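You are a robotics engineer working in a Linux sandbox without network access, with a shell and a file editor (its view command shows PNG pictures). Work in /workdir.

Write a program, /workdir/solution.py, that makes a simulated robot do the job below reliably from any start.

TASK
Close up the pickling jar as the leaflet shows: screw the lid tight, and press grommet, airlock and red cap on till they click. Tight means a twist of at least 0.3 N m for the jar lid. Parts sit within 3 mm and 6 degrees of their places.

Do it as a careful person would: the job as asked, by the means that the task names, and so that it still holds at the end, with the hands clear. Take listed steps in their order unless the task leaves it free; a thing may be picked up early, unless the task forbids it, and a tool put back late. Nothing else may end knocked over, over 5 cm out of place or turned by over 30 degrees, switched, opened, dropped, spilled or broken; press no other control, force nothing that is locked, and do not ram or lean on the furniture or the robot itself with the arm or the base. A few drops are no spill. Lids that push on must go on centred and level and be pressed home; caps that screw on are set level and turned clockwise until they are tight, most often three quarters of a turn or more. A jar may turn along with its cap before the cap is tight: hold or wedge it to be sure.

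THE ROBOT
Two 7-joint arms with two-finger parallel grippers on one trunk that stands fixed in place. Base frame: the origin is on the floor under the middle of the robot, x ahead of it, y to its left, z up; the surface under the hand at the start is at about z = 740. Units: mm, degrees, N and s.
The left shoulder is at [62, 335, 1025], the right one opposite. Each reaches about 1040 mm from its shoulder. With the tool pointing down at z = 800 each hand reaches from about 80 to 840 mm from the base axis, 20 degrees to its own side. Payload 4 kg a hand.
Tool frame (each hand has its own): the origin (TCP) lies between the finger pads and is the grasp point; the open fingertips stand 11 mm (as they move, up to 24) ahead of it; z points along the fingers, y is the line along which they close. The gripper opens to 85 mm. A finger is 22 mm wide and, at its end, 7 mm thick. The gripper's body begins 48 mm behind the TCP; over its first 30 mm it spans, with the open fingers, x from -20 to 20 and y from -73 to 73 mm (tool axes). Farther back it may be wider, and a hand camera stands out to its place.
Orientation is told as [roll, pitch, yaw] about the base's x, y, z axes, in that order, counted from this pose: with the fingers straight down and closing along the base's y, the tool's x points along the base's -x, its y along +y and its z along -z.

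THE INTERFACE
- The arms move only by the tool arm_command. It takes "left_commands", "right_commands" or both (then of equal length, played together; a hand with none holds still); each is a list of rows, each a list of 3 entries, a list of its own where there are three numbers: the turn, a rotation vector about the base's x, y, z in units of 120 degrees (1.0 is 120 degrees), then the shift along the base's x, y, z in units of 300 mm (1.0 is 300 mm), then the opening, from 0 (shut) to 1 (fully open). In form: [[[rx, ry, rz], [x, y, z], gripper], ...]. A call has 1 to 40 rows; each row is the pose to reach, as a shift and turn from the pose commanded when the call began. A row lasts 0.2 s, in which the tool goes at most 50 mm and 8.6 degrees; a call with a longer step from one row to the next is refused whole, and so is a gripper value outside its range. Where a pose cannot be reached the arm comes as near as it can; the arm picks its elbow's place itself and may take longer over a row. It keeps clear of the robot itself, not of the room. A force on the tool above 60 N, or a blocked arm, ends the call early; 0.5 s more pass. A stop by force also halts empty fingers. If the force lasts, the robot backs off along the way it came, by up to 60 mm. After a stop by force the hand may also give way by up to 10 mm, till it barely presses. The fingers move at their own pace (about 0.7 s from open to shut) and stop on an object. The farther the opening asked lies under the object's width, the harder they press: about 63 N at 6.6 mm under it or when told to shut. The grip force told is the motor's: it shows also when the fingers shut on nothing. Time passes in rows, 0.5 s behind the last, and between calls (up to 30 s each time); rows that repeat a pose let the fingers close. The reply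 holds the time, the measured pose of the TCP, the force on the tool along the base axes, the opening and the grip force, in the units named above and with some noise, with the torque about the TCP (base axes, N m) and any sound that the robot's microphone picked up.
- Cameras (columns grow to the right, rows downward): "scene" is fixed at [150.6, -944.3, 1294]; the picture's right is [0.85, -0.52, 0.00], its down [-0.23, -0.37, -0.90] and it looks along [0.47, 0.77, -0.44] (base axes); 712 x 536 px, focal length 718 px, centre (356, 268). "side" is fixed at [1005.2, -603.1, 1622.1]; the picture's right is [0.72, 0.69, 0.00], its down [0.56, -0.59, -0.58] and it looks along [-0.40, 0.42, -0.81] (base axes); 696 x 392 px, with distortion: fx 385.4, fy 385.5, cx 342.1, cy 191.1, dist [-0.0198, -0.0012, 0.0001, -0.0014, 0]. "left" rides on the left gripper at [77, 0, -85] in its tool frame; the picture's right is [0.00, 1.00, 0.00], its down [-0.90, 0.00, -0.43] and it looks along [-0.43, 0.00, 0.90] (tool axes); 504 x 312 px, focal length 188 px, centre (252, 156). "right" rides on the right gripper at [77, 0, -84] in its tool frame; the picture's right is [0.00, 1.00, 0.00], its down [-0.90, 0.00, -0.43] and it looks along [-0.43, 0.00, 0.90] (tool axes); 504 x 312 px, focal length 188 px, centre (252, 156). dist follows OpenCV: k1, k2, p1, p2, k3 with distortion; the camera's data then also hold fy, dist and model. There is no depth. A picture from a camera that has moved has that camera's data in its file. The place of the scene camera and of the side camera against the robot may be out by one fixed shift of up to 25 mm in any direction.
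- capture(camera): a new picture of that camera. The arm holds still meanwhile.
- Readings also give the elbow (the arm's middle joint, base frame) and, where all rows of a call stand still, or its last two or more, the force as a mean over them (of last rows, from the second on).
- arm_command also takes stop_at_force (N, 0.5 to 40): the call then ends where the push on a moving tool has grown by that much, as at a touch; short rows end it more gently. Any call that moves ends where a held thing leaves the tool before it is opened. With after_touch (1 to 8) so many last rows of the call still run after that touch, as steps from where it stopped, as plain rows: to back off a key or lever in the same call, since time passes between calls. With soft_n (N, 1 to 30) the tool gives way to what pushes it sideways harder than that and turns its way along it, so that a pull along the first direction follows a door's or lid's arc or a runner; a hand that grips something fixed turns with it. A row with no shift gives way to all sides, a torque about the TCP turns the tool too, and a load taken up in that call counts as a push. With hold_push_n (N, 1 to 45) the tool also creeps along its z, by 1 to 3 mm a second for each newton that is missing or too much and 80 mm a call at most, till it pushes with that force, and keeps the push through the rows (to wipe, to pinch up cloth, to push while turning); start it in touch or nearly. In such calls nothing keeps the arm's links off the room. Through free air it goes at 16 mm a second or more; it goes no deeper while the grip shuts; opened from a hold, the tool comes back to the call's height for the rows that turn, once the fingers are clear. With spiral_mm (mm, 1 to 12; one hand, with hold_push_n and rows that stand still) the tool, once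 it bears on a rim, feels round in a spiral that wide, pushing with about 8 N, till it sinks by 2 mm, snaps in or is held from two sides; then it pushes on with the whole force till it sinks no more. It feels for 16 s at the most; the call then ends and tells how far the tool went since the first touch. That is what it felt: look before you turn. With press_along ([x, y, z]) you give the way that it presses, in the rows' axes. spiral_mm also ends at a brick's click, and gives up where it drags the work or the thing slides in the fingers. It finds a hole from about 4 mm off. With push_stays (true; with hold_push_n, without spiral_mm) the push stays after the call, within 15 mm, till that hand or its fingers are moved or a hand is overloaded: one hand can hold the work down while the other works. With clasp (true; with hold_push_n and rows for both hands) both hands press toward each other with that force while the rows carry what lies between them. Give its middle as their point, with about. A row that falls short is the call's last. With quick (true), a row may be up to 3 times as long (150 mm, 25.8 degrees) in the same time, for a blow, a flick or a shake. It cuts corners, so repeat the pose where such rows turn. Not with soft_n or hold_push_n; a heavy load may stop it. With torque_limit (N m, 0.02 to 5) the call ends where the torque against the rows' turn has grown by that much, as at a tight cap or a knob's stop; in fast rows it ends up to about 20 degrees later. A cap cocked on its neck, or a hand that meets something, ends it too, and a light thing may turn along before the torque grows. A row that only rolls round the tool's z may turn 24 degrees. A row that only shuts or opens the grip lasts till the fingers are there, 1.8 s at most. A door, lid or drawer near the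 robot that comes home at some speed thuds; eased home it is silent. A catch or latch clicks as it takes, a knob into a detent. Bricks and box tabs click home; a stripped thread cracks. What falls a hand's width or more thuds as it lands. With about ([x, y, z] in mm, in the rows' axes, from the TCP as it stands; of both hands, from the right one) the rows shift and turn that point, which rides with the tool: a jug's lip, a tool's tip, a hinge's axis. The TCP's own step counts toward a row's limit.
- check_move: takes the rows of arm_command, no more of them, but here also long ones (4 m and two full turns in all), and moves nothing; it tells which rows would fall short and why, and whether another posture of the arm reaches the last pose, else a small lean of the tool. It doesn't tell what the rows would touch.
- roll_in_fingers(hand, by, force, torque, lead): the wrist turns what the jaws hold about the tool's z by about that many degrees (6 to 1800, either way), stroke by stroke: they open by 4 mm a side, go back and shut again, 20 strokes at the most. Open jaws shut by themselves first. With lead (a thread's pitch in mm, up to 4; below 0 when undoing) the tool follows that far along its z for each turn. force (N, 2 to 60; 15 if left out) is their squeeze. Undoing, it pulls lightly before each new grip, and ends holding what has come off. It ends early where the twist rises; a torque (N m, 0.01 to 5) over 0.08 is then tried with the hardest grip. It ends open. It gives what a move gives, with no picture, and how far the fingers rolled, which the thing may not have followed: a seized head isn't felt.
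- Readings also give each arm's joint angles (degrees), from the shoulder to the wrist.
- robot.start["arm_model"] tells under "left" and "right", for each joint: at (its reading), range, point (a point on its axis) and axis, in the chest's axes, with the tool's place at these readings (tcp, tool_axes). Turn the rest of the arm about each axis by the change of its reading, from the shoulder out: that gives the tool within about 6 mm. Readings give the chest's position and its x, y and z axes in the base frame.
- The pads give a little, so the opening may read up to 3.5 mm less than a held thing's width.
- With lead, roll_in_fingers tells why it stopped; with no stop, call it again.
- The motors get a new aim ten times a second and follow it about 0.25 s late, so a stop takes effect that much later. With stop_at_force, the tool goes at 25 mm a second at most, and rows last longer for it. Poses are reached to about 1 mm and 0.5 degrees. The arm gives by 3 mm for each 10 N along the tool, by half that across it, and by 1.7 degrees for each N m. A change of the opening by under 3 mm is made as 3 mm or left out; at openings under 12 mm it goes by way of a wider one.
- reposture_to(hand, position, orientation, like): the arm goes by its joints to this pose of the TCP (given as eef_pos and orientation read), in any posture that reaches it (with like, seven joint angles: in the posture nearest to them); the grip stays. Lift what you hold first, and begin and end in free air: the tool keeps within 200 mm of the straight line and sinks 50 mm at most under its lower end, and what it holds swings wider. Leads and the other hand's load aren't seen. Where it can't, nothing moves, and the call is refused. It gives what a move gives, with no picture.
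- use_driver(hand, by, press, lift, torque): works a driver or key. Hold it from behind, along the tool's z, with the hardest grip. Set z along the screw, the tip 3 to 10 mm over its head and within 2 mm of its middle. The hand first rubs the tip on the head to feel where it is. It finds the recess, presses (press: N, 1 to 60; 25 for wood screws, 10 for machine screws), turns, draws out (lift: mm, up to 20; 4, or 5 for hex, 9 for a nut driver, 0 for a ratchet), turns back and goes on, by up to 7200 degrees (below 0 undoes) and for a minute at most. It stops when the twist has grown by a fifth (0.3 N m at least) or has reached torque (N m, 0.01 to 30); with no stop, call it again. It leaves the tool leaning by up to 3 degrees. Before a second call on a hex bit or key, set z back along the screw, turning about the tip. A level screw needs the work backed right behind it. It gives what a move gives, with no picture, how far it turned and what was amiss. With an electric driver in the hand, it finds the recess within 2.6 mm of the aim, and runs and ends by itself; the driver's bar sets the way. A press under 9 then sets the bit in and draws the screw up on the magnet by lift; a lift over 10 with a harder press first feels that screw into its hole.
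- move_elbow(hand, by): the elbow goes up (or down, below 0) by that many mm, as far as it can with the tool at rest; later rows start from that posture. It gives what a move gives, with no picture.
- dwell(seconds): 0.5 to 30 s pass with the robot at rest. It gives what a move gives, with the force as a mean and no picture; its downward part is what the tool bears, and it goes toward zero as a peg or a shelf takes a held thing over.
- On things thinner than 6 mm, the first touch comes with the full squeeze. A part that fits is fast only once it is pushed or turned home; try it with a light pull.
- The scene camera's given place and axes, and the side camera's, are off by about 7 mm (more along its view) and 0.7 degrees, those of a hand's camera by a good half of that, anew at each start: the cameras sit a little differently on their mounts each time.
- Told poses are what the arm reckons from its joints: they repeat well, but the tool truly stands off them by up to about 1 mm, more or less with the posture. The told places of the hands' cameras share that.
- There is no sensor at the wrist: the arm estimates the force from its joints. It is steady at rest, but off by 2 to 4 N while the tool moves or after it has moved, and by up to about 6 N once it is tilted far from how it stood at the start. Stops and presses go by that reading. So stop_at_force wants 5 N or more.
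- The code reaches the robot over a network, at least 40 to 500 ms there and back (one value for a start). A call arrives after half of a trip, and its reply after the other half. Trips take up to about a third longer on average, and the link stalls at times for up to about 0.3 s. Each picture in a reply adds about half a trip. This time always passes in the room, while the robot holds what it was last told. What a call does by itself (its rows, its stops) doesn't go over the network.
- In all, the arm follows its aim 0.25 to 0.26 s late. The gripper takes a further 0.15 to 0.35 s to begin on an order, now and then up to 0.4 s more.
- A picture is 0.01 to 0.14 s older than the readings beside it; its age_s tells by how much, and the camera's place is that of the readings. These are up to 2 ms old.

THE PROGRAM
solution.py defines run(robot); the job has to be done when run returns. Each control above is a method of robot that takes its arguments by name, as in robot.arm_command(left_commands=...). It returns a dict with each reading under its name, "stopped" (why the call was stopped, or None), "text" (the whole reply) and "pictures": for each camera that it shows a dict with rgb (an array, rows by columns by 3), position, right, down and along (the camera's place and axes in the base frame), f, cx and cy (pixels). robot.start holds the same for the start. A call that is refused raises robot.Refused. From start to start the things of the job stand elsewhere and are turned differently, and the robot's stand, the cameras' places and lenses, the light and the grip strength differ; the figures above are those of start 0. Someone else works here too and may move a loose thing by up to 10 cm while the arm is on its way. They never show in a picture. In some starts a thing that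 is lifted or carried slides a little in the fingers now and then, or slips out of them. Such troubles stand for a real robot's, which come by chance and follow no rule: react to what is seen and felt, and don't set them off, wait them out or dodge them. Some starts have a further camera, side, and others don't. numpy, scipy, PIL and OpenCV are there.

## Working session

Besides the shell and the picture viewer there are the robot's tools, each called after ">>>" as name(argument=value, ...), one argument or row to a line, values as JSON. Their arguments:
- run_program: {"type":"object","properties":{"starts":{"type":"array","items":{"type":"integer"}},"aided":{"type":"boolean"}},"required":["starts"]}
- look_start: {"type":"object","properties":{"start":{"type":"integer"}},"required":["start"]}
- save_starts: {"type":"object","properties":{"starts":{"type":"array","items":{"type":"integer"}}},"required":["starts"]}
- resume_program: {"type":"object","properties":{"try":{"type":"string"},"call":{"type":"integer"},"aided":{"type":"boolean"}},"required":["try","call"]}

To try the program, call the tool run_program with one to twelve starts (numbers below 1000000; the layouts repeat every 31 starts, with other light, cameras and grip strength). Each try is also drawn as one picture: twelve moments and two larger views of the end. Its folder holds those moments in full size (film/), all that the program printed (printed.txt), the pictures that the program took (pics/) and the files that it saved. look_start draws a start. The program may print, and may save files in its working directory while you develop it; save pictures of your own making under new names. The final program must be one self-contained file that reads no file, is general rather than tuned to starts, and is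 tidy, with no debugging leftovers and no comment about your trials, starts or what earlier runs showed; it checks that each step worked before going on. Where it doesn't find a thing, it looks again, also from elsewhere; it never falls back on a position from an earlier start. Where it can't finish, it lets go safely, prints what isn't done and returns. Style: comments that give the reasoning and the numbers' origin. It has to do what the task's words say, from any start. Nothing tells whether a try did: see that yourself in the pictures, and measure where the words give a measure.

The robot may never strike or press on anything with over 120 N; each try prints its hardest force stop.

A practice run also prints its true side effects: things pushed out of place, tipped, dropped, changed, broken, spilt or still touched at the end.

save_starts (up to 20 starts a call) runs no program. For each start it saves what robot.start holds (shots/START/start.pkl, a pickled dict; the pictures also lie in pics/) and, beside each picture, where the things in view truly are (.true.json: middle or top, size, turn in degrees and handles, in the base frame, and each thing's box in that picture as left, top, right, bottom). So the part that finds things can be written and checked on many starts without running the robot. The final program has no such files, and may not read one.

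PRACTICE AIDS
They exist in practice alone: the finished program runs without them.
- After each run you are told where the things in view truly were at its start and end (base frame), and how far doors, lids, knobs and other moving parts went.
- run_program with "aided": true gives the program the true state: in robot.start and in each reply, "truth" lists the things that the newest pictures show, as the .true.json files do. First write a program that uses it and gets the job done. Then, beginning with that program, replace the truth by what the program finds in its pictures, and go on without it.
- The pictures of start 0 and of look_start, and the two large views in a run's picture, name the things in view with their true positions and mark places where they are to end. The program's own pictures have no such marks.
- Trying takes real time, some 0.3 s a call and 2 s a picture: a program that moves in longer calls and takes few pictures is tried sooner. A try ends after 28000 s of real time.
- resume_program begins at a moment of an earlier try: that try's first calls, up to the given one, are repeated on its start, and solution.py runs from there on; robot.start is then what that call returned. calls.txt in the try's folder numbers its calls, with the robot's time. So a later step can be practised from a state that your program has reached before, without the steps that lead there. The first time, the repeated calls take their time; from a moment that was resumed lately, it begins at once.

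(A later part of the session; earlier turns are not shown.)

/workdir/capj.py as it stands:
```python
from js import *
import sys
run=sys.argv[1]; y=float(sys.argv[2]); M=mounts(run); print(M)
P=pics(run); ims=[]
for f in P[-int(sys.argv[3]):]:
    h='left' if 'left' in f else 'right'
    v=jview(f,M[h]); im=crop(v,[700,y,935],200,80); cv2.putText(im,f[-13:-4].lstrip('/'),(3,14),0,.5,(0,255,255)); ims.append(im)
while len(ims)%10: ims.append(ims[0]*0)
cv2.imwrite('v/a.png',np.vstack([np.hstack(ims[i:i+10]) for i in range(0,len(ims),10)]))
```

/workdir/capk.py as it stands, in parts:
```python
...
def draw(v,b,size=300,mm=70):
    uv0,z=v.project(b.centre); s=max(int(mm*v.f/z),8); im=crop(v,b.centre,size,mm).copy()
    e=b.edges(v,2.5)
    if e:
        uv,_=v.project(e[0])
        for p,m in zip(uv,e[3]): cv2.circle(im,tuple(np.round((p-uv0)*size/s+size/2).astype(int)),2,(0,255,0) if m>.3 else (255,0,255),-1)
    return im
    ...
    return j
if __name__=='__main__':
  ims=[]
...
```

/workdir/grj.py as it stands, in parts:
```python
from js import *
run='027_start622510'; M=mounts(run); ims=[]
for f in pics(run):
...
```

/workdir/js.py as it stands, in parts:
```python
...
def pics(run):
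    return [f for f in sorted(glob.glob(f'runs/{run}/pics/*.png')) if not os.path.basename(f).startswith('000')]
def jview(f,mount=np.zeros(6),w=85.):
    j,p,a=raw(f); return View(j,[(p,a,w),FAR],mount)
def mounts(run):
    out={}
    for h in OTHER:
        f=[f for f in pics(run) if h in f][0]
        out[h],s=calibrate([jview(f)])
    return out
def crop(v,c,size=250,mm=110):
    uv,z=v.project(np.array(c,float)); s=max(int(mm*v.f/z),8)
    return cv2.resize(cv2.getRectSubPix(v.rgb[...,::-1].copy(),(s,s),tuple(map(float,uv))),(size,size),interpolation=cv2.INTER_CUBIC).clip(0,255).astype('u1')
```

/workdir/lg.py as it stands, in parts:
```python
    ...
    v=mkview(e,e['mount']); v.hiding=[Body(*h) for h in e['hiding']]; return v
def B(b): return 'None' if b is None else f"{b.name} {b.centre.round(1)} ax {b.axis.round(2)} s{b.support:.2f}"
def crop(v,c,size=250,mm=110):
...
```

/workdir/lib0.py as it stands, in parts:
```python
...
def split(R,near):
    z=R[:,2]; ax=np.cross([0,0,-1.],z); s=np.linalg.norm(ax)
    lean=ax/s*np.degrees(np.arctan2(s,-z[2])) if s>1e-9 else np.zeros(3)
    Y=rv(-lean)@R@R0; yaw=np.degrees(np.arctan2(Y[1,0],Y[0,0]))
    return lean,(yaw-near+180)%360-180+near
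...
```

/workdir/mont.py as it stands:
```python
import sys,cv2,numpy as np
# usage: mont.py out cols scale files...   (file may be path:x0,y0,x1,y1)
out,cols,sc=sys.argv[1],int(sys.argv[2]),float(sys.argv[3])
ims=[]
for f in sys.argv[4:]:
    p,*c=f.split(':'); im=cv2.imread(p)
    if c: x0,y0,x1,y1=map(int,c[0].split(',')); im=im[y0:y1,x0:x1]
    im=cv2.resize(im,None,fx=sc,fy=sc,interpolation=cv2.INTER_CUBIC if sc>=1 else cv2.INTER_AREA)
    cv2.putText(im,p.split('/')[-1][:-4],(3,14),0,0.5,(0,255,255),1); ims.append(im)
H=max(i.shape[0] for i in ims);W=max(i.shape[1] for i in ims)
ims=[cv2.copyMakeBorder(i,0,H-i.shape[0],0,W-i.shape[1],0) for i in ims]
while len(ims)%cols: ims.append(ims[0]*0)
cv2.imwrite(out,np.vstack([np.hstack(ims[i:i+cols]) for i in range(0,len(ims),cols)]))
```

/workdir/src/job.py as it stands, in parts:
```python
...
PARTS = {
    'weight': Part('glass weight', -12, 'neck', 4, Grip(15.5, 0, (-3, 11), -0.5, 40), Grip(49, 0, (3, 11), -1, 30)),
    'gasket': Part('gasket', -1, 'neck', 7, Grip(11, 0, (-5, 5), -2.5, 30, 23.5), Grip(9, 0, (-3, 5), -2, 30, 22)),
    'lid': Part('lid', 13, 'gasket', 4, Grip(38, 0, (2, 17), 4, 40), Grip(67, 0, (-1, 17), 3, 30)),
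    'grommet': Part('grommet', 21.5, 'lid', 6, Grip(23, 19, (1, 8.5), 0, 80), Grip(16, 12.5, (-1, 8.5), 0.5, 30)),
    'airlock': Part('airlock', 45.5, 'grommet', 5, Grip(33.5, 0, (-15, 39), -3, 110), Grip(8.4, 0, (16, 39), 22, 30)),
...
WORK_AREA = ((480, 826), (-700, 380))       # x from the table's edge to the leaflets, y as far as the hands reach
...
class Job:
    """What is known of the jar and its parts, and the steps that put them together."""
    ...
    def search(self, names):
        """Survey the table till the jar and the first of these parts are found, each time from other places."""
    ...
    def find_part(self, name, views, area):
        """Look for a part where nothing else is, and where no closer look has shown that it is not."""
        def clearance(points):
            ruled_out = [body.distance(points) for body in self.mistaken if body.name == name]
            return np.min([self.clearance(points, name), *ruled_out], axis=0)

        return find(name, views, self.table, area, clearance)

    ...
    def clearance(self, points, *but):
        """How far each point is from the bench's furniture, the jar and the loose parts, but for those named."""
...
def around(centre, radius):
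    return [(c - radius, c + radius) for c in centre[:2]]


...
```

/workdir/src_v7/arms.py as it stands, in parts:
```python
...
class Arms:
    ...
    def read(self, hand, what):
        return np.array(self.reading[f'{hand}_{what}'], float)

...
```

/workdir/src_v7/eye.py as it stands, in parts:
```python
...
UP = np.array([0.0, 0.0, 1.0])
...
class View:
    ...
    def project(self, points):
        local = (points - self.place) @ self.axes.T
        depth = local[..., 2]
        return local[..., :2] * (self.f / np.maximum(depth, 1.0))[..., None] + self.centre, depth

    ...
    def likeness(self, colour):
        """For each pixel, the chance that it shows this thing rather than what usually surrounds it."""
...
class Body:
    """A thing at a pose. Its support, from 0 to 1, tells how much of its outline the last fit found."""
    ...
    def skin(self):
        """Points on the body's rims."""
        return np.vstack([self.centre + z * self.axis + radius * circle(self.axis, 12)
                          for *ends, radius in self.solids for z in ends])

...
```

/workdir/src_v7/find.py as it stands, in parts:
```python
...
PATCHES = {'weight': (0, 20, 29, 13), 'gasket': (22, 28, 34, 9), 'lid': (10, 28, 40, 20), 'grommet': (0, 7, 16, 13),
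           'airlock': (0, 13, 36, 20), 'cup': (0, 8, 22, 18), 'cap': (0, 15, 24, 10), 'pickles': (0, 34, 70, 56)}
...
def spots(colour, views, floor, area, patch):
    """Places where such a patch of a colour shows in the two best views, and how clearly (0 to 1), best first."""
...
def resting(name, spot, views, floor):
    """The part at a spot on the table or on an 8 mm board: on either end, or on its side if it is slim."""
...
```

View /workdir/v/a.png

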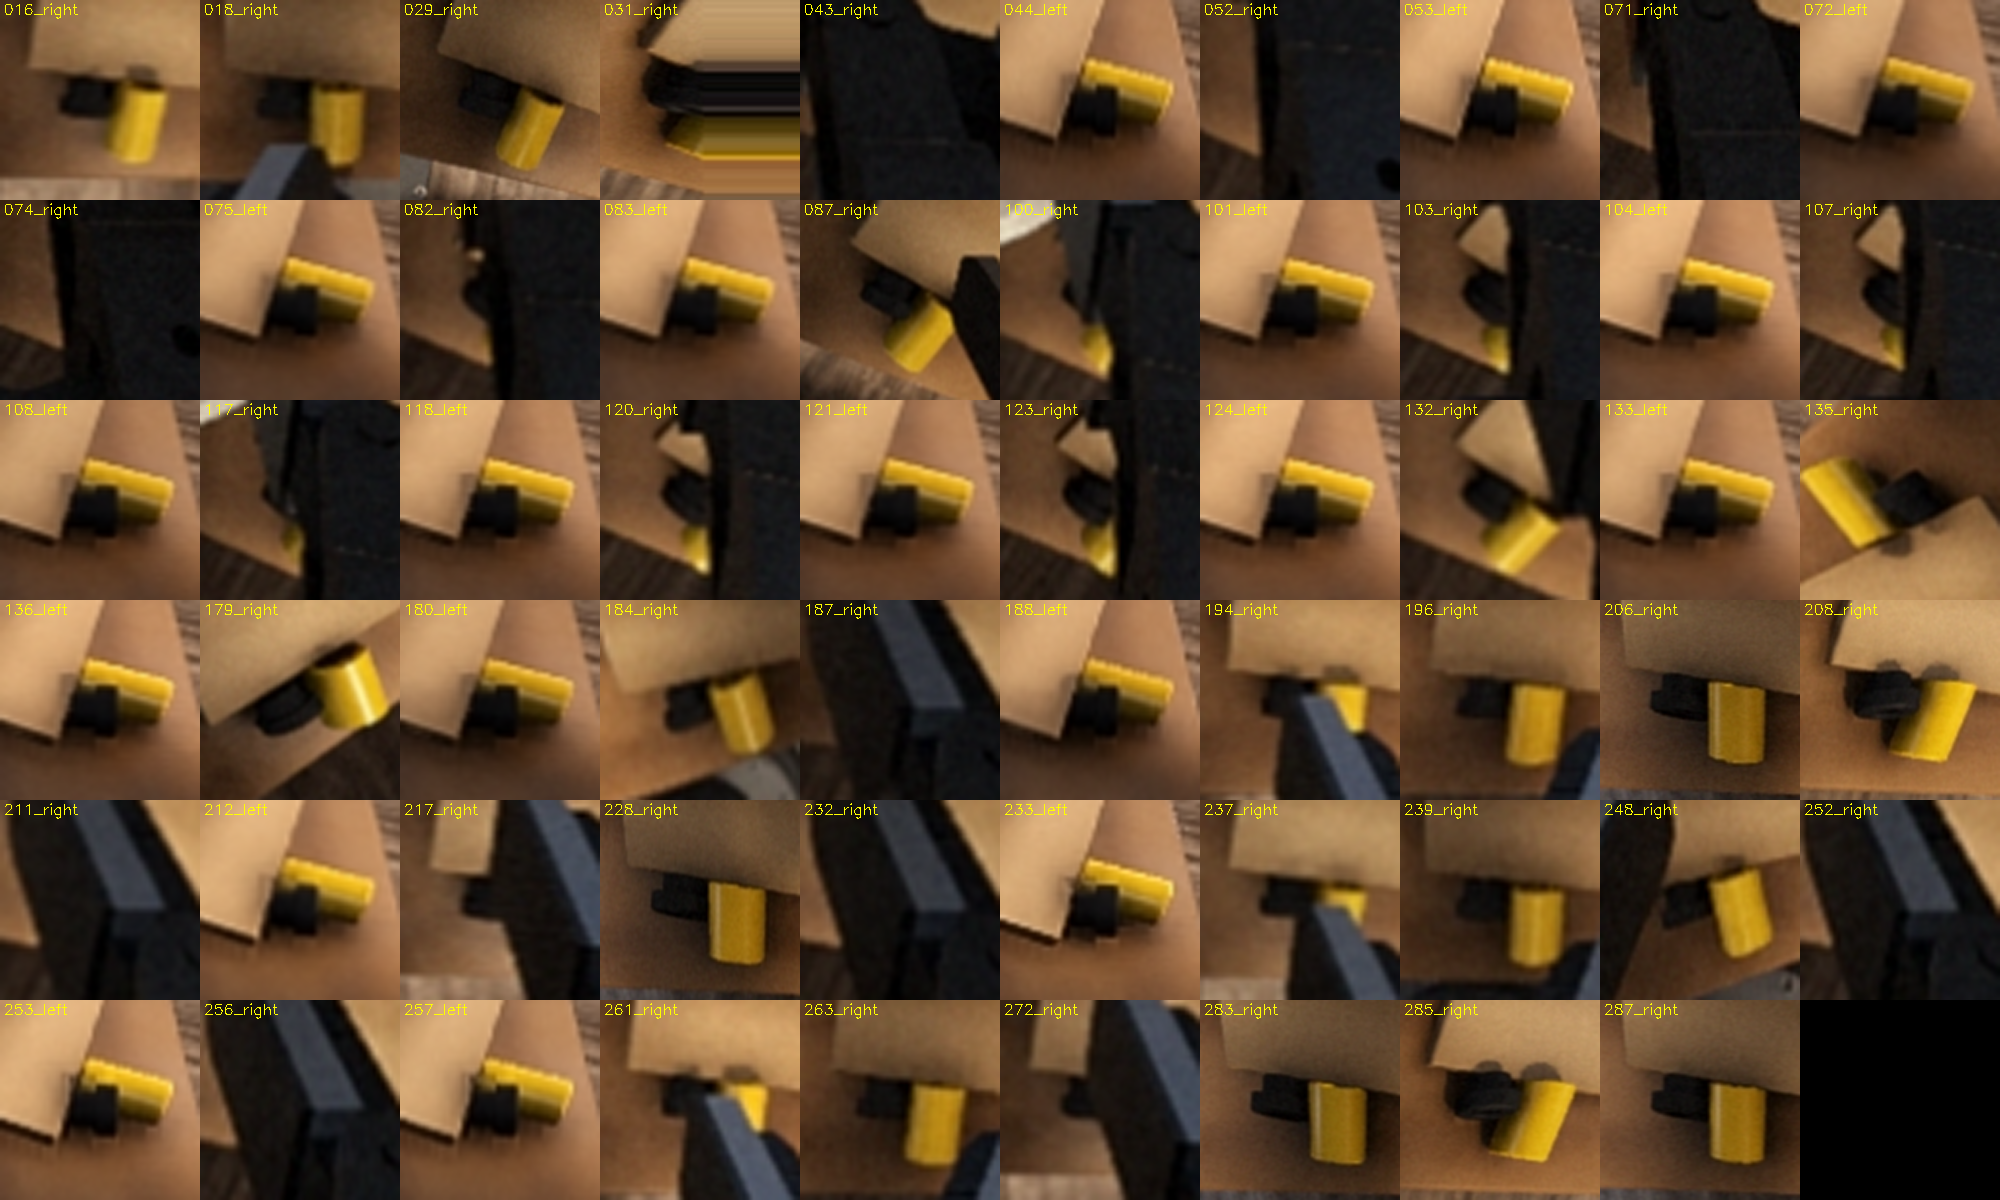

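```bash
cd /workdir; cat > grk.py <<'EOF'
from capk import *
import sys
run='027_start622510'; M=mounts(run)
def W(n):
    f=glob.glob(f'runs/{run}/pics/{n:03d}_*.png')[0]; return jview(f,M['left' if 'left' in f else 'right'])
def B(b): return 'None' if b is None else f"{b.name} {b.centre.round(1)} ax {b.axis.round(2)} s{b.support:.2f}"
j=Job.__new__(Job); j.rim=np.array([700,-150,855.]); j.table=740; j.stack={'neck':Body('neck',j.rim-11.5*UP)}; j.loose={}; j.mistaken=[]
P=[int(os.path.basename(f)[:3]) for f in pics(run)]
S=[W(n) for n in P[2:6]]
for n in PARTS:
    b=j.find_part(n,S,WORK_AREA); print(B(b))
    if b: j.loose[n]=b
for n in('weight','gasket','lid'): j.loose.pop(n)
ims=[]
g=j.loose['grommet']
if __name__=='__main__':
  for grp in([184],[206],[206,208],[228],[248],[283],[283,285],[283,285,287]):
    V=[W(n) for n in grp]; c=np.array([547,-317,750])
    print(grp,'spots',[(p.round().tolist(),round(s,2)) for p,s in spots('grommet',V,740,around(c,60),PATCHES['grommet'])[:3]])
    b=j.find_part('grommet',V,around(c,40)); print('   find',B(b)); r=resting('grommet',c,V,740); print('   rest',B(r), 'clear',j.clearance(r.skin(),'grommet').min().round(1))
    v=V[-1]; uv,z=v.project(r.centre); s=int(50*v.f/z)
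    ims.append(np.vstack([draw(v,r,250,50),cv2.resize(cv2.getRectSubPix(v.likeness('grommet')*255,(s,s),tuple(map(float,uv))),(250,250)).astype('u1')[...,None].repeat(3,2),(255*(crop(v,r.centre,250,50)/255.)**.5).astype('u1')]))
  for grp in([194,196,200,202],[217,219,222,225],[237,239,243,245],[261,263,267,269],[272,274,278,280]):
    print(grp,B(j.find_part('grommet',[W(n) for n in grp],WORK_AREA)))
  cv2.imwrite('v/a.png',np.hstack(ims))
EOF
python grk.py; for f in runs/0*/dbg.txt; do n=${f##*start}; n=${n%/*}; if [ $((n%31)) = 30 ]; then echo $f; grep -E "found grommet" $f | head -1; sed -n '/===== grommet/,/===== airlock/p' $f | grep -E "located|grasp|TROUBLE|put_down" | cut -c1-150; fi; done
```

```text
weight [ 585.3 -197.5  749.7] ax [0.01 0.   1.  ] s0.72
gasket [665.  106.4 751.4] ax [0.   0.02 1.  ] s0.69
lid [ 571.5 -109.8  755.5] ax [0. 0. 1.] s0.64
grommet [ 545.3 -318.7  747.6] ax [-0.91  0.14  0.4 ] s0.42
airlock [ 752.5 -244.5  756.2] ax [-0.91  0.4   0.01] s0.60
cup [ 534.1 -340.8  748.9] ax [-0.98  0.2   0.07] s0.43
cap [ 610.6 -414.4  752.1] ax [ 0.05 -0.01  1.  ] s0.69
[184] spots [([545.0, -319.0, 753.0], 0.98), ([503.0, -351.0, 753.0], 0.6), ([499.0, -315.0, 753.0], 0.53)]
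   find grommet [ 542.7 -317.9  744.2] ax [ 0.29 -0.1   0.95] s0.44
   rest grommet [ 540.5 -315.1  746.5] ax [-0.33  0.07 -0.94] s0.51 clear 5.6
[206] spots [([543.0, -319.0, 753.0], 0.89), ([487.0, -357.0, 753.0], 0.44), ([497.0, -311.0, 753.0], 0.39)]
   find grommet [ 545.9 -317.1  748.2] ax [-0.95  0.1   0.29] s0.38
   rest grommet [ 546.  -316.6  747.7] ax [-0.95  0.1   0.29] s0.38 clear 3.8
[206, 208] spots [([545.0, -315.0, 753.0], 0.9), ([487.0, -357.0, 753.0], 0.23), ([497.0, -311.0, 753.0], 0.2)]
   find None
   rest grommet [ 546.7 -318.5  750. ] ax [-0.96  0.04  0.26] s0.33 clear 2.1
[228] spots [([545.0, -317.0, 753.0], 0.89), ([487.0, -359.0, 753.0], 0.45), ([497.0, -335.0, 753.0], 0.37)]
   find grommet [ 546.2 -316.5  747.2] ax [-0.95  0.07  0.29] s0.36
   rest grommet [ 546.  -321.4  753.6] ax [-0.97  0.09  0.22] s0.38 clear 0.2
[248] spots [([545.0, -321.0, 753.0], 0.87), ([487.0, -367.0, 753.0], 0.46), ([499.0, -309.0, 753.0], 0.37)]
   find grommet [ 544.3 -314.6  745.9] ax [-0.24 -0.08 -0.97] s0.41
   rest grommet [ 546.5 -318.6  749.5] ax [-0.97  0.06  0.25] s0.49 clear 1.9
[283] spots [([543.0, -319.0, 753.0], 0.91), ([487.0, -359.0, 753.0], 0.4), ([497.0, -315.0, 753.0], 0.38)]
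   find grommet [ 545.9 -314.4  744.7] ax [-0.95  0.06  0.3 ] s0.45
   rest grommet [ 545.9 -314.7  745.1] ax [-0.95  0.06  0.3 ] s0.45 clear 5.3
[283, 285] spots [([545.0, -317.0, 753.0], 0.9), ([487.0, -359.0, 753.0], 0.21), ([497.0, -315.0, 753.0], 0.19)]
   find grommet [ 546.3 -318.7  749.7] ax [-0.97  0.06  0.25] s0.33
   rest grommet [ 546.4 -318.7  749.8] ax [-0.97  0.05  0.26] s0.33 clear 1.8
[283, 285, 287] spots [([543.0, -319.0, 753.0], 0.91), ([497.0, -313.0, 753.0], 0.39), ([487.0, -357.0, 753.0], 0.39)]
   find grommet [ 546.2 -318.7  749.8] ax [-0.96  0.07  0.27] s0.34
   rest grommet [ 546.2 -318.7  749.8] ax [-0.96  0.07  0.27] s0.35 clear 2.0
[194, 196, 200, 202] grommet [ 544.3 -319.2  745.8] ax [ 0.15 -0.06  0.99] s0.40
[217, 219, 222, 225] grommet [ 694.9 -574.3  877.4] ax [-0.02 -0.24  0.97] s0.47
[237, 239, 243, 245] grommet [ 682.4 -574.7  881.4] ax [ 0.07 -0.01 -1.  ] s0.49
[261, 263, 267, 269] grommet [ 544.8 -318.2  751.6] ax [-0.04 -0.2  -0.98] s0.42
[272, 274, 278, 280] grommet [ 694.5 -574.8  877.4] ax [ 0.02 -0.05  1.  ] s0.47
runs/011_start154/dbg.txt
runs/014_start185/dbg.txt
47s #16 found grommet [545.2,-316.6,749.7] tilt 73.6 sup 0.49/72 ERR [-1.8,0.4,-0.3] ttilt 74
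341s #167 located right 2 grommet [546.3,-317.1,750.2] tilt 73.7 sup 0.50/68 ERR [-0.7,-0.1,0.2] ttilt 74 
341s #168 grasp right cost 43.9 slant 70 lean 15 twist 170 open 37 w 23
358s #176 grasp left cost 47.4 slant 60 lean 19 twist -123 open 37 w 23
382s #185 TROUBLE in choose no grip on it can be reached 
407s #195 located right 2 grommet [546.6,-316.3,750.0] tilt 72.8 sup 0.50/63 ERR [-0.4,0.7,-0.0] ttilt 71 
407s #197 grasp right cost 43.1 slant 70 lean 14 twist 171 open 37 w 23
424s #205 grasp left cost 31.0 slant 70 lean 29 twist -119 open 30 w 23
runs/015_start185/dbg.txt
47s #16 found grommet [545.3,-316.6,749.8] tilt 74.9 sup 0.46/72 ERR [-1.7,0.4,-0.2] ttilt 74
292s #137 located right 2 grommet [546.2,-316.8,749.9] tilt 73.4 sup 0.49/68 ERR [-0.8,0.2,-0.1] ttilt 74 
292s #138 grasp right cost 43.9 slant 70 lean 15 twist 170 open 37 w 23
313s #146 located left 2 cup [535.2,-338.2,749.5] tilt 87.7 sup 0.60/77 ERR [-0.8,0.8,-0.5] ttilt 89 open 0.11
313s #147 grasp left cost 13.4 slant 80 lean 18 twist -131 open 35 w 21
327s #152 -- put_down left
351s #162 located left 2 grommet [546.8,-316.2,749.1] tilt 73.3 sup 0.51/64 ERR [-0.2,0.8,-0.9] ttilt 73 
351s #163 grasp left cost 9.5 slant 60 lean 19 twist -123 open 37 w 23
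runs/019_start668545/dbg.txt
53s #18 found grommet [680.7,-578.2,871.8] tilt 5.3 sup 0.46
368s #178 TROUBLE in locate it is not where it was seen 
426s #200 located right 2 grommet [546.1,-317.6,749.5] tilt 75.0 sup 0.40 
426s #201 grasp right cost 48.1 slant 70 lean 15 twist 171 open 37 w 23
441s #206 located left 2 cup [535.6,-339.0,750.4] tilt 88.2 sup 0.60 open 0.08
441s #207 grasp left cost 13.3 slant 80 lean 18 twist -131 open 35 w 21
454s #212 -- put_down left
478s #222 located left 2 grommet [547.7,-316.9,749.6] tilt 70.6 sup 0.53 
478s #223 grasp left cost 9.6 slant 60 lean 17 twist -123 open 37 w 23
runs/021_start43616/dbg.txt
55s #18 found grommet [546.5,-316.2,751.2] tilt 74.6 sup 0.50
320s #148 located left 2 grommet [547.3,-316.2,750.2] tilt 74.6 sup 0.48 
320s #151 grasp left cost 59.1 slant 40 lean 35 twist -127 open 37 w 23
328s #155 located left 2 cup [536.3,-338.4,750.4] tilt 90.0 sup 0.61 open 0.12
328s #156 grasp left cost 12.9 slant 80 lean 18 twist -131 open 35 w 21
342s #161 -- put_down left
366s #171 located left 2 grommet [547.4,-316.5,749.9] tilt 71.8 sup 0.60 
366s #172 grasp left cost 9.4 slant 60 lean 18 twist -123 open 37 w 23
runs/022_start43616/dbg.txt
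60s #19 found grommet [546.3,-316.3,750.7] tilt 74.1 sup 0.47
315s #143 located right 2 grommet [546.1,-316.3,749.4] tilt 73.4 sup 0.41 
315s #144 grasp right cost 41.9 slant 70 lean 15 twist 169 open 37 w 23
335s #152 located right 3 cup [534.9,-340.7,747.5] tilt 87.9 sup 0.51 open 0.00
335s #153 grasp right cost 17.6 slant 90 lean 15 twist 172 open 35 w 21
351s #159 -- put_down right
372s #167 located right 2 grommet [546.5,-316.5,749.4] tilt 74.1 sup 0.50 
372s #168 grasp right cost 15.5 slant 70 lean 15 twist 169 open 37 w 23
```

View /workdir/v/a.png

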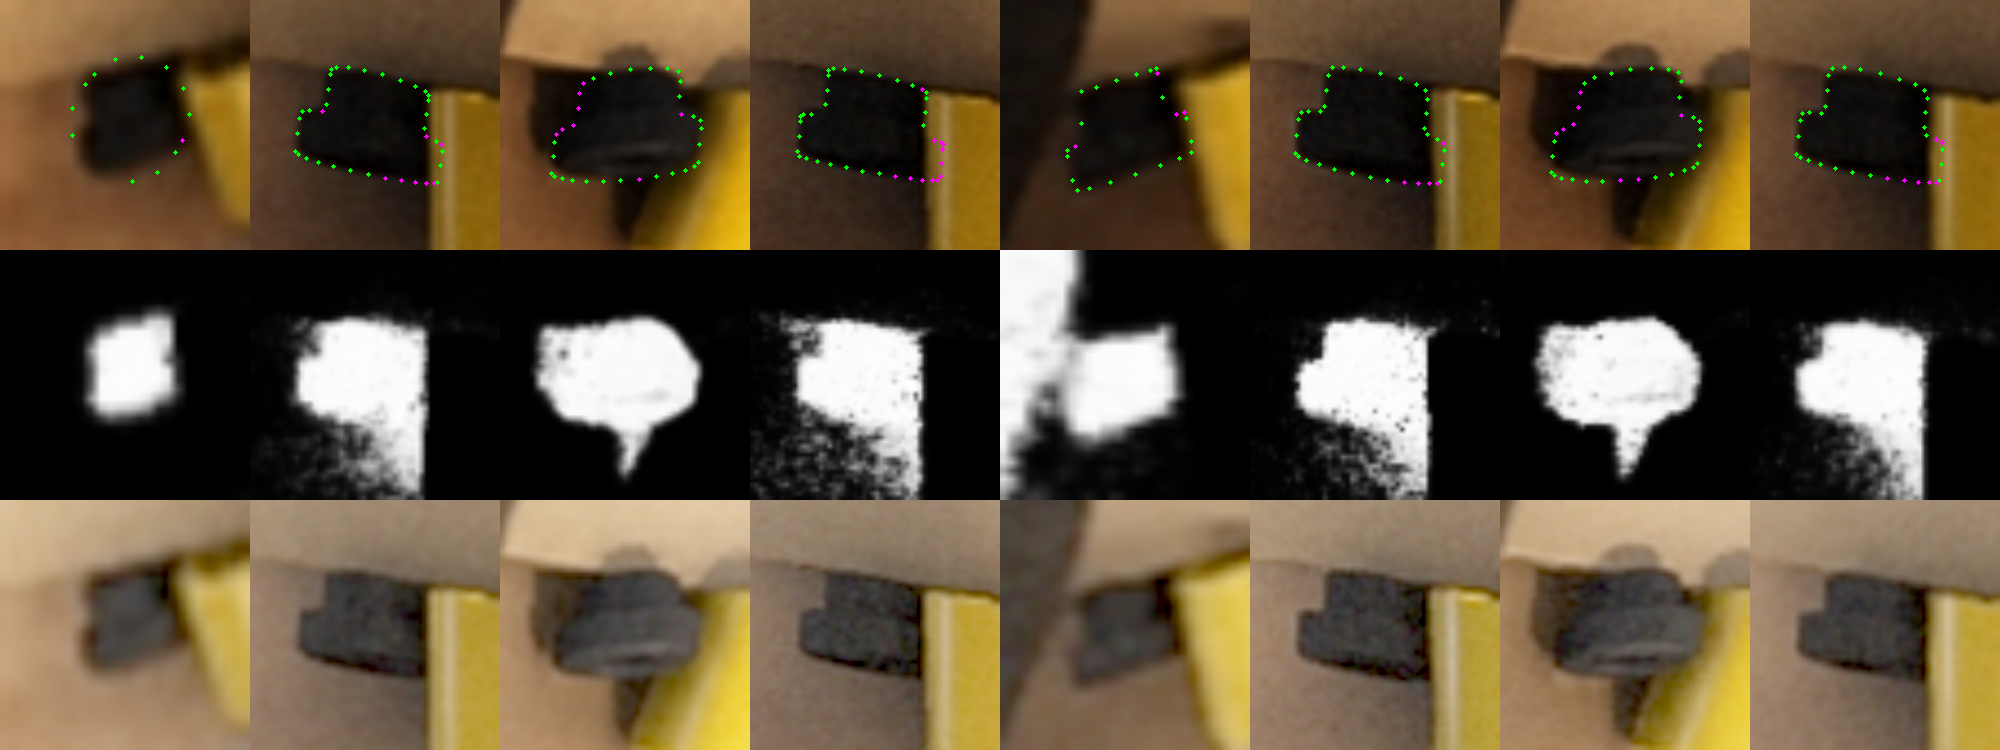

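```bash
cd /workdir; for s in 71606 554437 923881; do echo $s; tail -42 runs/027_start$s/calls.txt | awk '{printf "%s:%.1f:%s ", $1,$2-p,substr($4,1,3); p=$2}'; echo; done; python capj.py 027_start71606 -100 10 >/dev/null; cp v/a.png v/c.png;  python capj.py 027_start554437 -100 30 > /dev/null; python mont.py v/b.png 1 1 v/c.png v/a.png; grep -h "HEARD" runs/019*/dbg.txt runs/02[12]*/dbg.txt | awk '{$1="";$2=""; print}' | sed 's/F \[.*//' | sort | uniq -c
```

```text
71606
263:536.4:cap 264:1.6:che 265:4.1:arm 266:0.3:cap 267:1.2:arm 268:2.4:arm 269:1.8:arm 270:4.6:arm 271:5.3:arm 272:0.2:cap 273:0.3:cap 274:2.6:arm 275:0.2:cap 276:0.4:cap 277:1.5:arm 278:1.1:arm 279:2.5:arm 280:1.3:arm 281:1.3:arm 282:1.7:arm 283:0.2:cap 284:0.4:cap 285:3.5:arm 286:2.7:arm 287:1.3:arm 288:1.4:arm 289:1.3:arm 290:1.3:arm 291:1.3:arm 292:1.3:arm 293:1.4:arm 294:1.3:arm 295:1.3:arm 296:1.3:arm 297:1.4:arm 298:1.3:arm 299:1.3:arm 300:1.8:arm 301:1.7:arm 302:1.7:arm 303:5.4:arm 304:4.2:arm 
554437
328:703.7:arm 329:1.5:arm 330:2.0:arm 331:1.4:arm 332:1.9:arm 333:0.5:cap 334:0.5:cap 335:2.6:arm 336:0.9:che 337:0.4:cap 338:2.9:arm 339:0.4:cap 340:1.6:arm 341:2.7:arm 342:2.2:arm 343:1.5:arm 344:2.2:arm 345:2.4:arm 346:0.3:cap 347:0.7:cap 348:2.8:arm 349:0.5:cap 350:0.5:cap 351:2.0:arm 352:1.3:arm 353:2.4:arm 354:1.3:arm 355:1.9:arm 356:1.9:arm 357:0.3:cap 358:0.6:cap 359:3.4:arm 360:2.8:arm 361:1.5:arm 362:1.5:arm 363:1.4:arm 364:1.5:arm 365:1.4:arm 366:1.5:arm 367:1.7:arm 368:5.6:arm 369:4.5:arm 
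923881
246:504.9:arm 247:0.1:cap 248:0.2:cap 249:6.0:arm 250:3.6:arm 251:0.1:cap 252:3.2:arm 253:0.1:cap 254:0.9:che 255:3.1:arm 256:0.1:cap 257:1.2:arm 258:2.2:arm 259:1.9:arm 260:3.2:arm 261:5.4:arm 262:0.1:cap 263:0.2:cap 264:2.3:arm 265:0.1:cap 266:0.2:cap 267:1.5:arm 268:1.0:arm 269:1.6:arm 270:1.5:arm 271:1.2:arm 272:1.6:arm 273:0.1:cap 274:0.2:cap 275:3.0:arm 276:3.0:arm 277:1.0:arm 278:1.2:arm 279:1.2:arm 280:1.2:arm 281:1.2:arm 282:1.2:arm 283:1.2:arm 284:1.2:arm 285:1.5:arm 286:5.3:arm 287:4.1:arm 
    101   HEARD snap 
      3   HEARD thud 
```

View /workdir/runs/027_start71606/film.png

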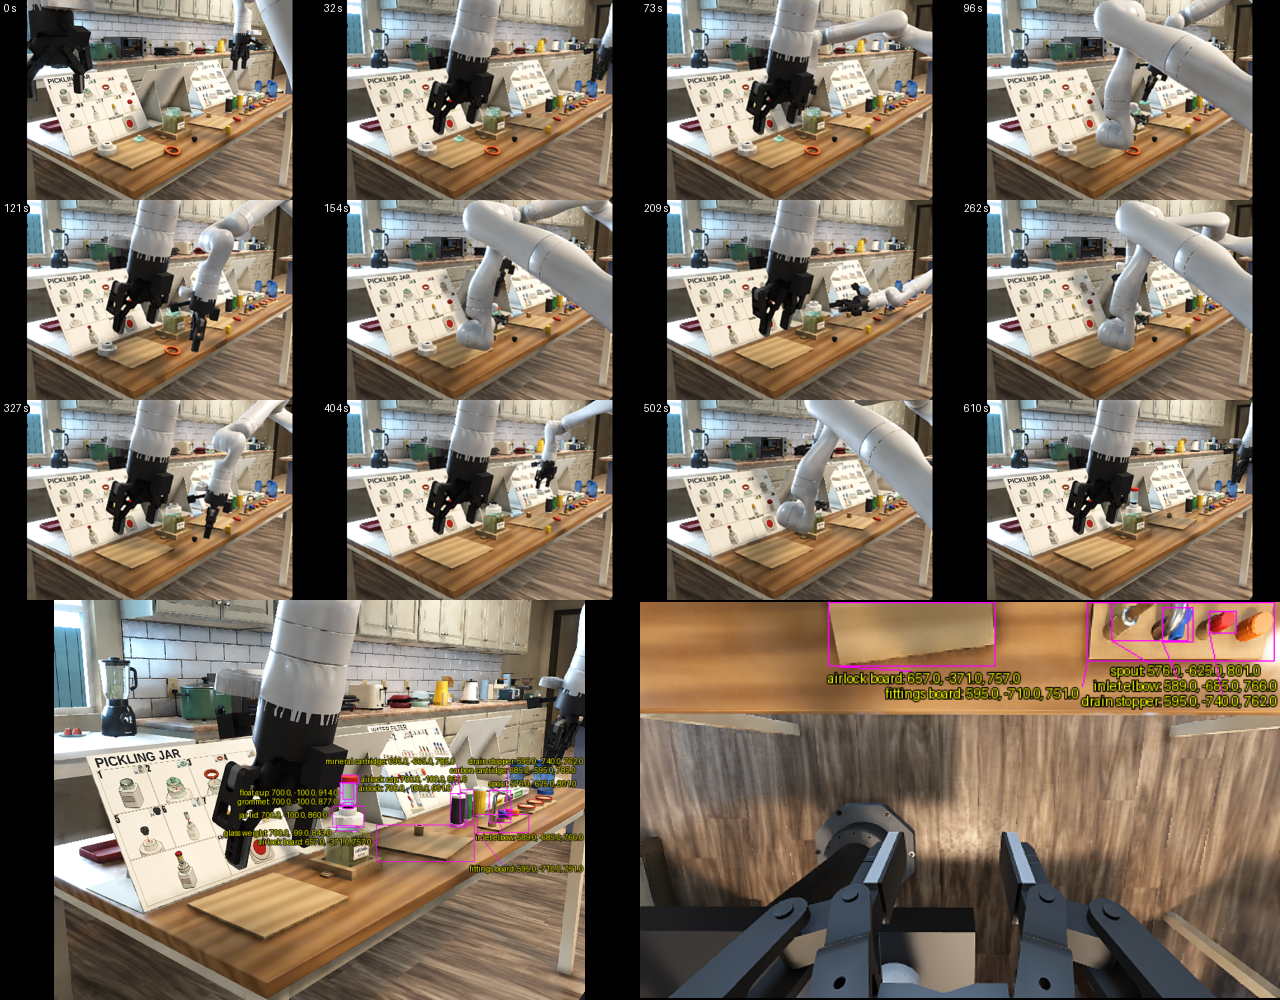

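```bash
cd /workdir; python - <<'EOF'
import glob,re,collections,numpy as np
for f in sorted(glob.glob('runs/019*/dbg.txt')+glob.glob('runs/02[12]*/dbg.txt')):
    part=None; out=[]; L=open(f).read().split('\n'); st=None
    for i,l in enumerate(L):
        if '=====' in l: part=l.split()[-1]
        if '-- press_on' in l: st=i
        if 'HEARD snap' in l and st is None: out.append(f'{part}: in grip')
        if ' pressed ' in l:
            F=[eval(re.search(r'F (\[.*?\])',x)[1]) for x in L[st:i] if re.search(r'\. [lr] [34] ',x)]
            out.append(f'{part}: {len(F)-2} steps Fmax {max(x[2] for x in F):.0f}'); st=None
    print(f[5:-8],' | '.join(out))
EOF
sed -n '/===== cap/,$p' runs/022_start550546/dbg.txt | sed -n '/press_on/,$p' | sed -E 's/q \[[^]]*\]//' | cut -c1-150; for s in 554437; do sed -n '270,335p' runs/027_start$s/calls.txt | awk '{printf "%s:%.1f:%s ", $1,$2-p,substr($4,1,3); p=$2}'; echo; done
```

```text
019_start265695 grommet: 4 steps Fmax 20 | airlock: 8 steps Fmax 32 | cap: 5 steps Fmax 22
019_start35651 grommet: 5 steps Fmax 22 | airlock: 6 steps Fmax 25 | cap: 7 steps Fmax 30
019_start370416 
019_start544608 grommet: 4 steps Fmax 16 | airlock: 8 steps Fmax 30 | cap: 7 steps Fmax 26
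019_start638965 grommet: 7 steps Fmax 29 | airlock: 9 steps Fmax 33 | cap: 5 steps Fmax 22
019_start668545 grommet: 7 steps Fmax 28 | airlock: 6 steps Fmax 23
019_start707547 grommet: 3 steps Fmax 14 | airlock: 7 steps Fmax 27 | cap: 3 steps Fmax 15
019_start757783 grommet: 2 steps Fmax 11 | airlock: 6 steps Fmax 22 | cap: 6 steps Fmax 24
019_start759713 grommet: 2 steps Fmax 12 | airlock: 6 steps Fmax 24 | cap: 4 steps Fmax 21
019_start813965 grommet: 5 steps Fmax 24 | airlock: 4 steps Fmax 18 | cap: 6 steps Fmax 24
019_start859818 grommet: 5 steps Fmax 20 | airlock: 9 steps Fmax 32 | cap: 7 steps Fmax 24
019_start860999 grommet: 7 steps Fmax 33 | airlock: 6 steps Fmax 25 | cap: 4 steps Fmax 18
021_start154074 grommet: 6 steps Fmax 24 | airlock: 7 steps Fmax 24 | cap: 12 steps Fmax 43 | cap: 6 steps Fmax 25
021_start271958 grommet: 3 steps Fmax 17 | airlock: 8 steps Fmax 31 | cap: 3 steps Fmax 16
021_start43616 grommet: 5 steps Fmax 24 | airlock: 4 steps Fmax 17 | cap: 5 steps Fmax 21
021_start498904 grommet: 8 steps Fmax 30 | airlock: 8 steps Fmax 30 | cap: 6 steps Fmax 21
021_start589073 grommet: 4 steps Fmax 19 | airlock: 6 steps Fmax 24 | cap: 3 steps Fmax 13
021_start601934 grommet: 3 steps Fmax 15 | airlock: 8 steps Fmax 31 | cap: 3 steps Fmax 17
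021_start6662 grommet: 6 steps Fmax 23 | airlock: 7 steps Fmax 28 | cap: 5 steps Fmax 18
021_start679495 grommet: 7 steps Fmax 29 | airlock: 8 steps Fmax 30 | cap: 4 steps Fmax 18
021_start780479 
021_start812085 grommet: 3 steps Fmax 13 | airlock: 8 steps Fmax 28 | cap: 7 steps Fmax 17
021_start841141 grommet: 4 steps Fmax 19 | airlock: 9 steps Fmax 32 | cap: 4 steps Fmax 19
021_start88060 grommet: 3 steps Fmax 15 | airlock: 5 steps Fmax 22 | cap: 5 steps Fmax 22
022_start101826 grommet: 7 steps Fmax 30 | airlock: 6 steps Fmax 26 | cap: 6 steps Fmax 26
022_start159443 grommet: 5 steps Fmax 23 | airlock: 6 steps Fmax 23 | cap: 6 steps Fmax 24
022_start335149 grommet: 2 steps Fmax 12 | airlock: 9 steps Fmax 35 | cap: 5 steps Fmax 21
022_start377660 grommet: 7 steps Fmax 27 | airlock: 6 steps Fmax 24 | cap: 2 steps Fmax 9
022_start407259 grommet: 6 steps Fmax 25 | airlock: 8 steps Fmax 26 | cap: 6 steps Fmax 25
022_start43616 grommet: 5 steps Fmax 22 | airlock: 4 steps Fmax 17 | cap: 5 steps Fmax 18
022_start550546 grommet: 7 steps Fmax 30 | airlock: 9 steps Fmax 36 | cap: 5 steps Fmax 24
022_start55256 grommet: 2 steps Fmax 13 | airlock: 5 steps Fmax 23 | cap: 6 steps Fmax 24
022_start667412 grommet: 2 steps Fmax 13 | airlock: 5 steps Fmax 23 | cap: 4 steps Fmax 20
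022_start780479 grommet: 7 steps Fmax 29 | airlock: 5 steps Fmax 24 | cap: 4 steps Fmax 19
022_start79778 grommet: 3 steps Fmax 14 | airlock: 6 steps Fmax 22 | cap: 4 steps Fmax 17
022_start840457 grommet: 4 steps Fmax 18 | airlock: 6 steps Fmax 24 | cap: 4 steps Fmax 16
580s #311 -- press_on
584s #312   . r 8 [699.0,-152.3,991.5] [0.0,3.0,-163.9] F [1.2,1.3,0.2] Tz 0.15 w 0.0 39.5  
586s #313   . r 10 [699.9,-151.6,968.5] [0.0,3.0,-163.9] F [0.4,1.6,2.2] Tz 0.15 w 0.0 39.1  {'stopped': 'stopped in row 10 (right hand): the force on
587s #314   . r 2 [699.3,-151.5,968.1] [0.0,3.3,-163.9] F [1.7,1.6,7.2] Tz 0.16 w 0.0 38.7  
588s #315   . r 3 [699.2,-151.4,968.1] [0.0,3.3,-163.9] F [1.5,1.6,7.1] Tz 0.17 w 0.0 38.9  
590s #316   . r 3 [699.6,-151.2,967.6] [0.0,3.4,-163.9] F [0.0,1.1,10.9] Tz 0.2 w 0.0 39.2  
591s #317   . r 3 [699.6,-151.5,967.5] [0.0,3.6,-163.9] F [0.4,1.1,13.6] Tz 0.19 w 0.0 39.0  
592s #318   . r 3 [699.7,-151.4,967.1] [0.1,3.7,-164.0] F [-0.4,1.1,16.9] Tz 0.16 w 0.0 38.8  
593s #319   . r 3 [699.6,-151.4,967.0] [0.1,3.6,-164.0] F [0.5,1.3,20.3] Tz 0.17 w 0.0 38.2  
594s #320   . r 3 [699.4,-151.3,966.7] [0.1,3.6,-164.0] F [-0.3,0.9,23.8] Tz 0.19 w 0.0 38.8  {'heard': 'snap'}
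594s #320 HEARD snap F [-0.3,0.9,23.8]
595s #321   . r 3 [699.4,-151.2,967.1] [0.1,3.3,-164.1] F [1.8,1.1,5.8] Tz 0.23 w 0.0 39.0  
595s #321 pressed 3 of 3
597s #322   . r 3 [698.7,-152.1,992.6] [0.0,2.7,-164.0] F [0.3,1.4,-1.4] Tz 0.19 w 0.0 39.0  
598s #323   . r 1 [698.6,-151.8,992.1] [0.0,2.6,-164.0] F [0.4,1.1,-1.5] Tz 0.19 w 50.7 0.1  
603s #324   . l 23 [389.6,435.4,980.6] [0.3,15.0,-179.9] F [-1.6,-2.0,1.4] Tz -0.05 w 85.1 0.0  
607s #325   . r 16 [389.8,-435.1,979.1] [-0.2,15.3,179.9] F [1.6,1.9,0.1] Tz 0.2 w 50.7 0.0  
607s #325 cpu 32
270:599.1:arm 271:1.5:arm 272:1.9:arm 273:3.6:arm 274:2.2:arm 275:0.4:cap 276:0.5:cap 277:2.7:arm 278:0.3:cap 279:0.6:cap 280:2.9:arm 281:1.5:arm 282:2.6:arm 283:1.2:arm 284:1.5:arm 285:1.6:arm 286:2.4:arm 287:0.4:cap 288:0.6:cap 289:7.4:arm 290:4.1:arm 291:0.4:cap 292:3.7:arm 293:0.4:cap 294:1.8:che 295:3.2:arm 296:0.4:cap 297:1.5:arm 298:2.7:arm 299:1.8:arm 300:3.1:arm 301:5.6:arm 302:0.4:cap 303:0.6:cap 304:2.7:arm 305:0.4:cap 306:0.6:cap 307:1.8:arm 308:1.2:arm 309:2.3:arm 310:1.5:arm 311:1.9:arm 312:0.5:cap 313:0.5:cap 314:3.4:arm 315:3.2:arm 316:1.2:arm 317:1.6:arm 318:1.5:arm 319:1.5:arm 320:1.4:arm 321:1.5:arm 322:1.4:arm 323:1.6:arm 324:1.5:arm 325:1.5:arm 326:1.4:arm 327:1.5:arm 328:1.5:arm 329:1.5:arm 330:2.0:arm 331:1.4:arm 332:1.9:arm 333:0.5:cap 334:0.5:cap 335:2.6:arm 
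```

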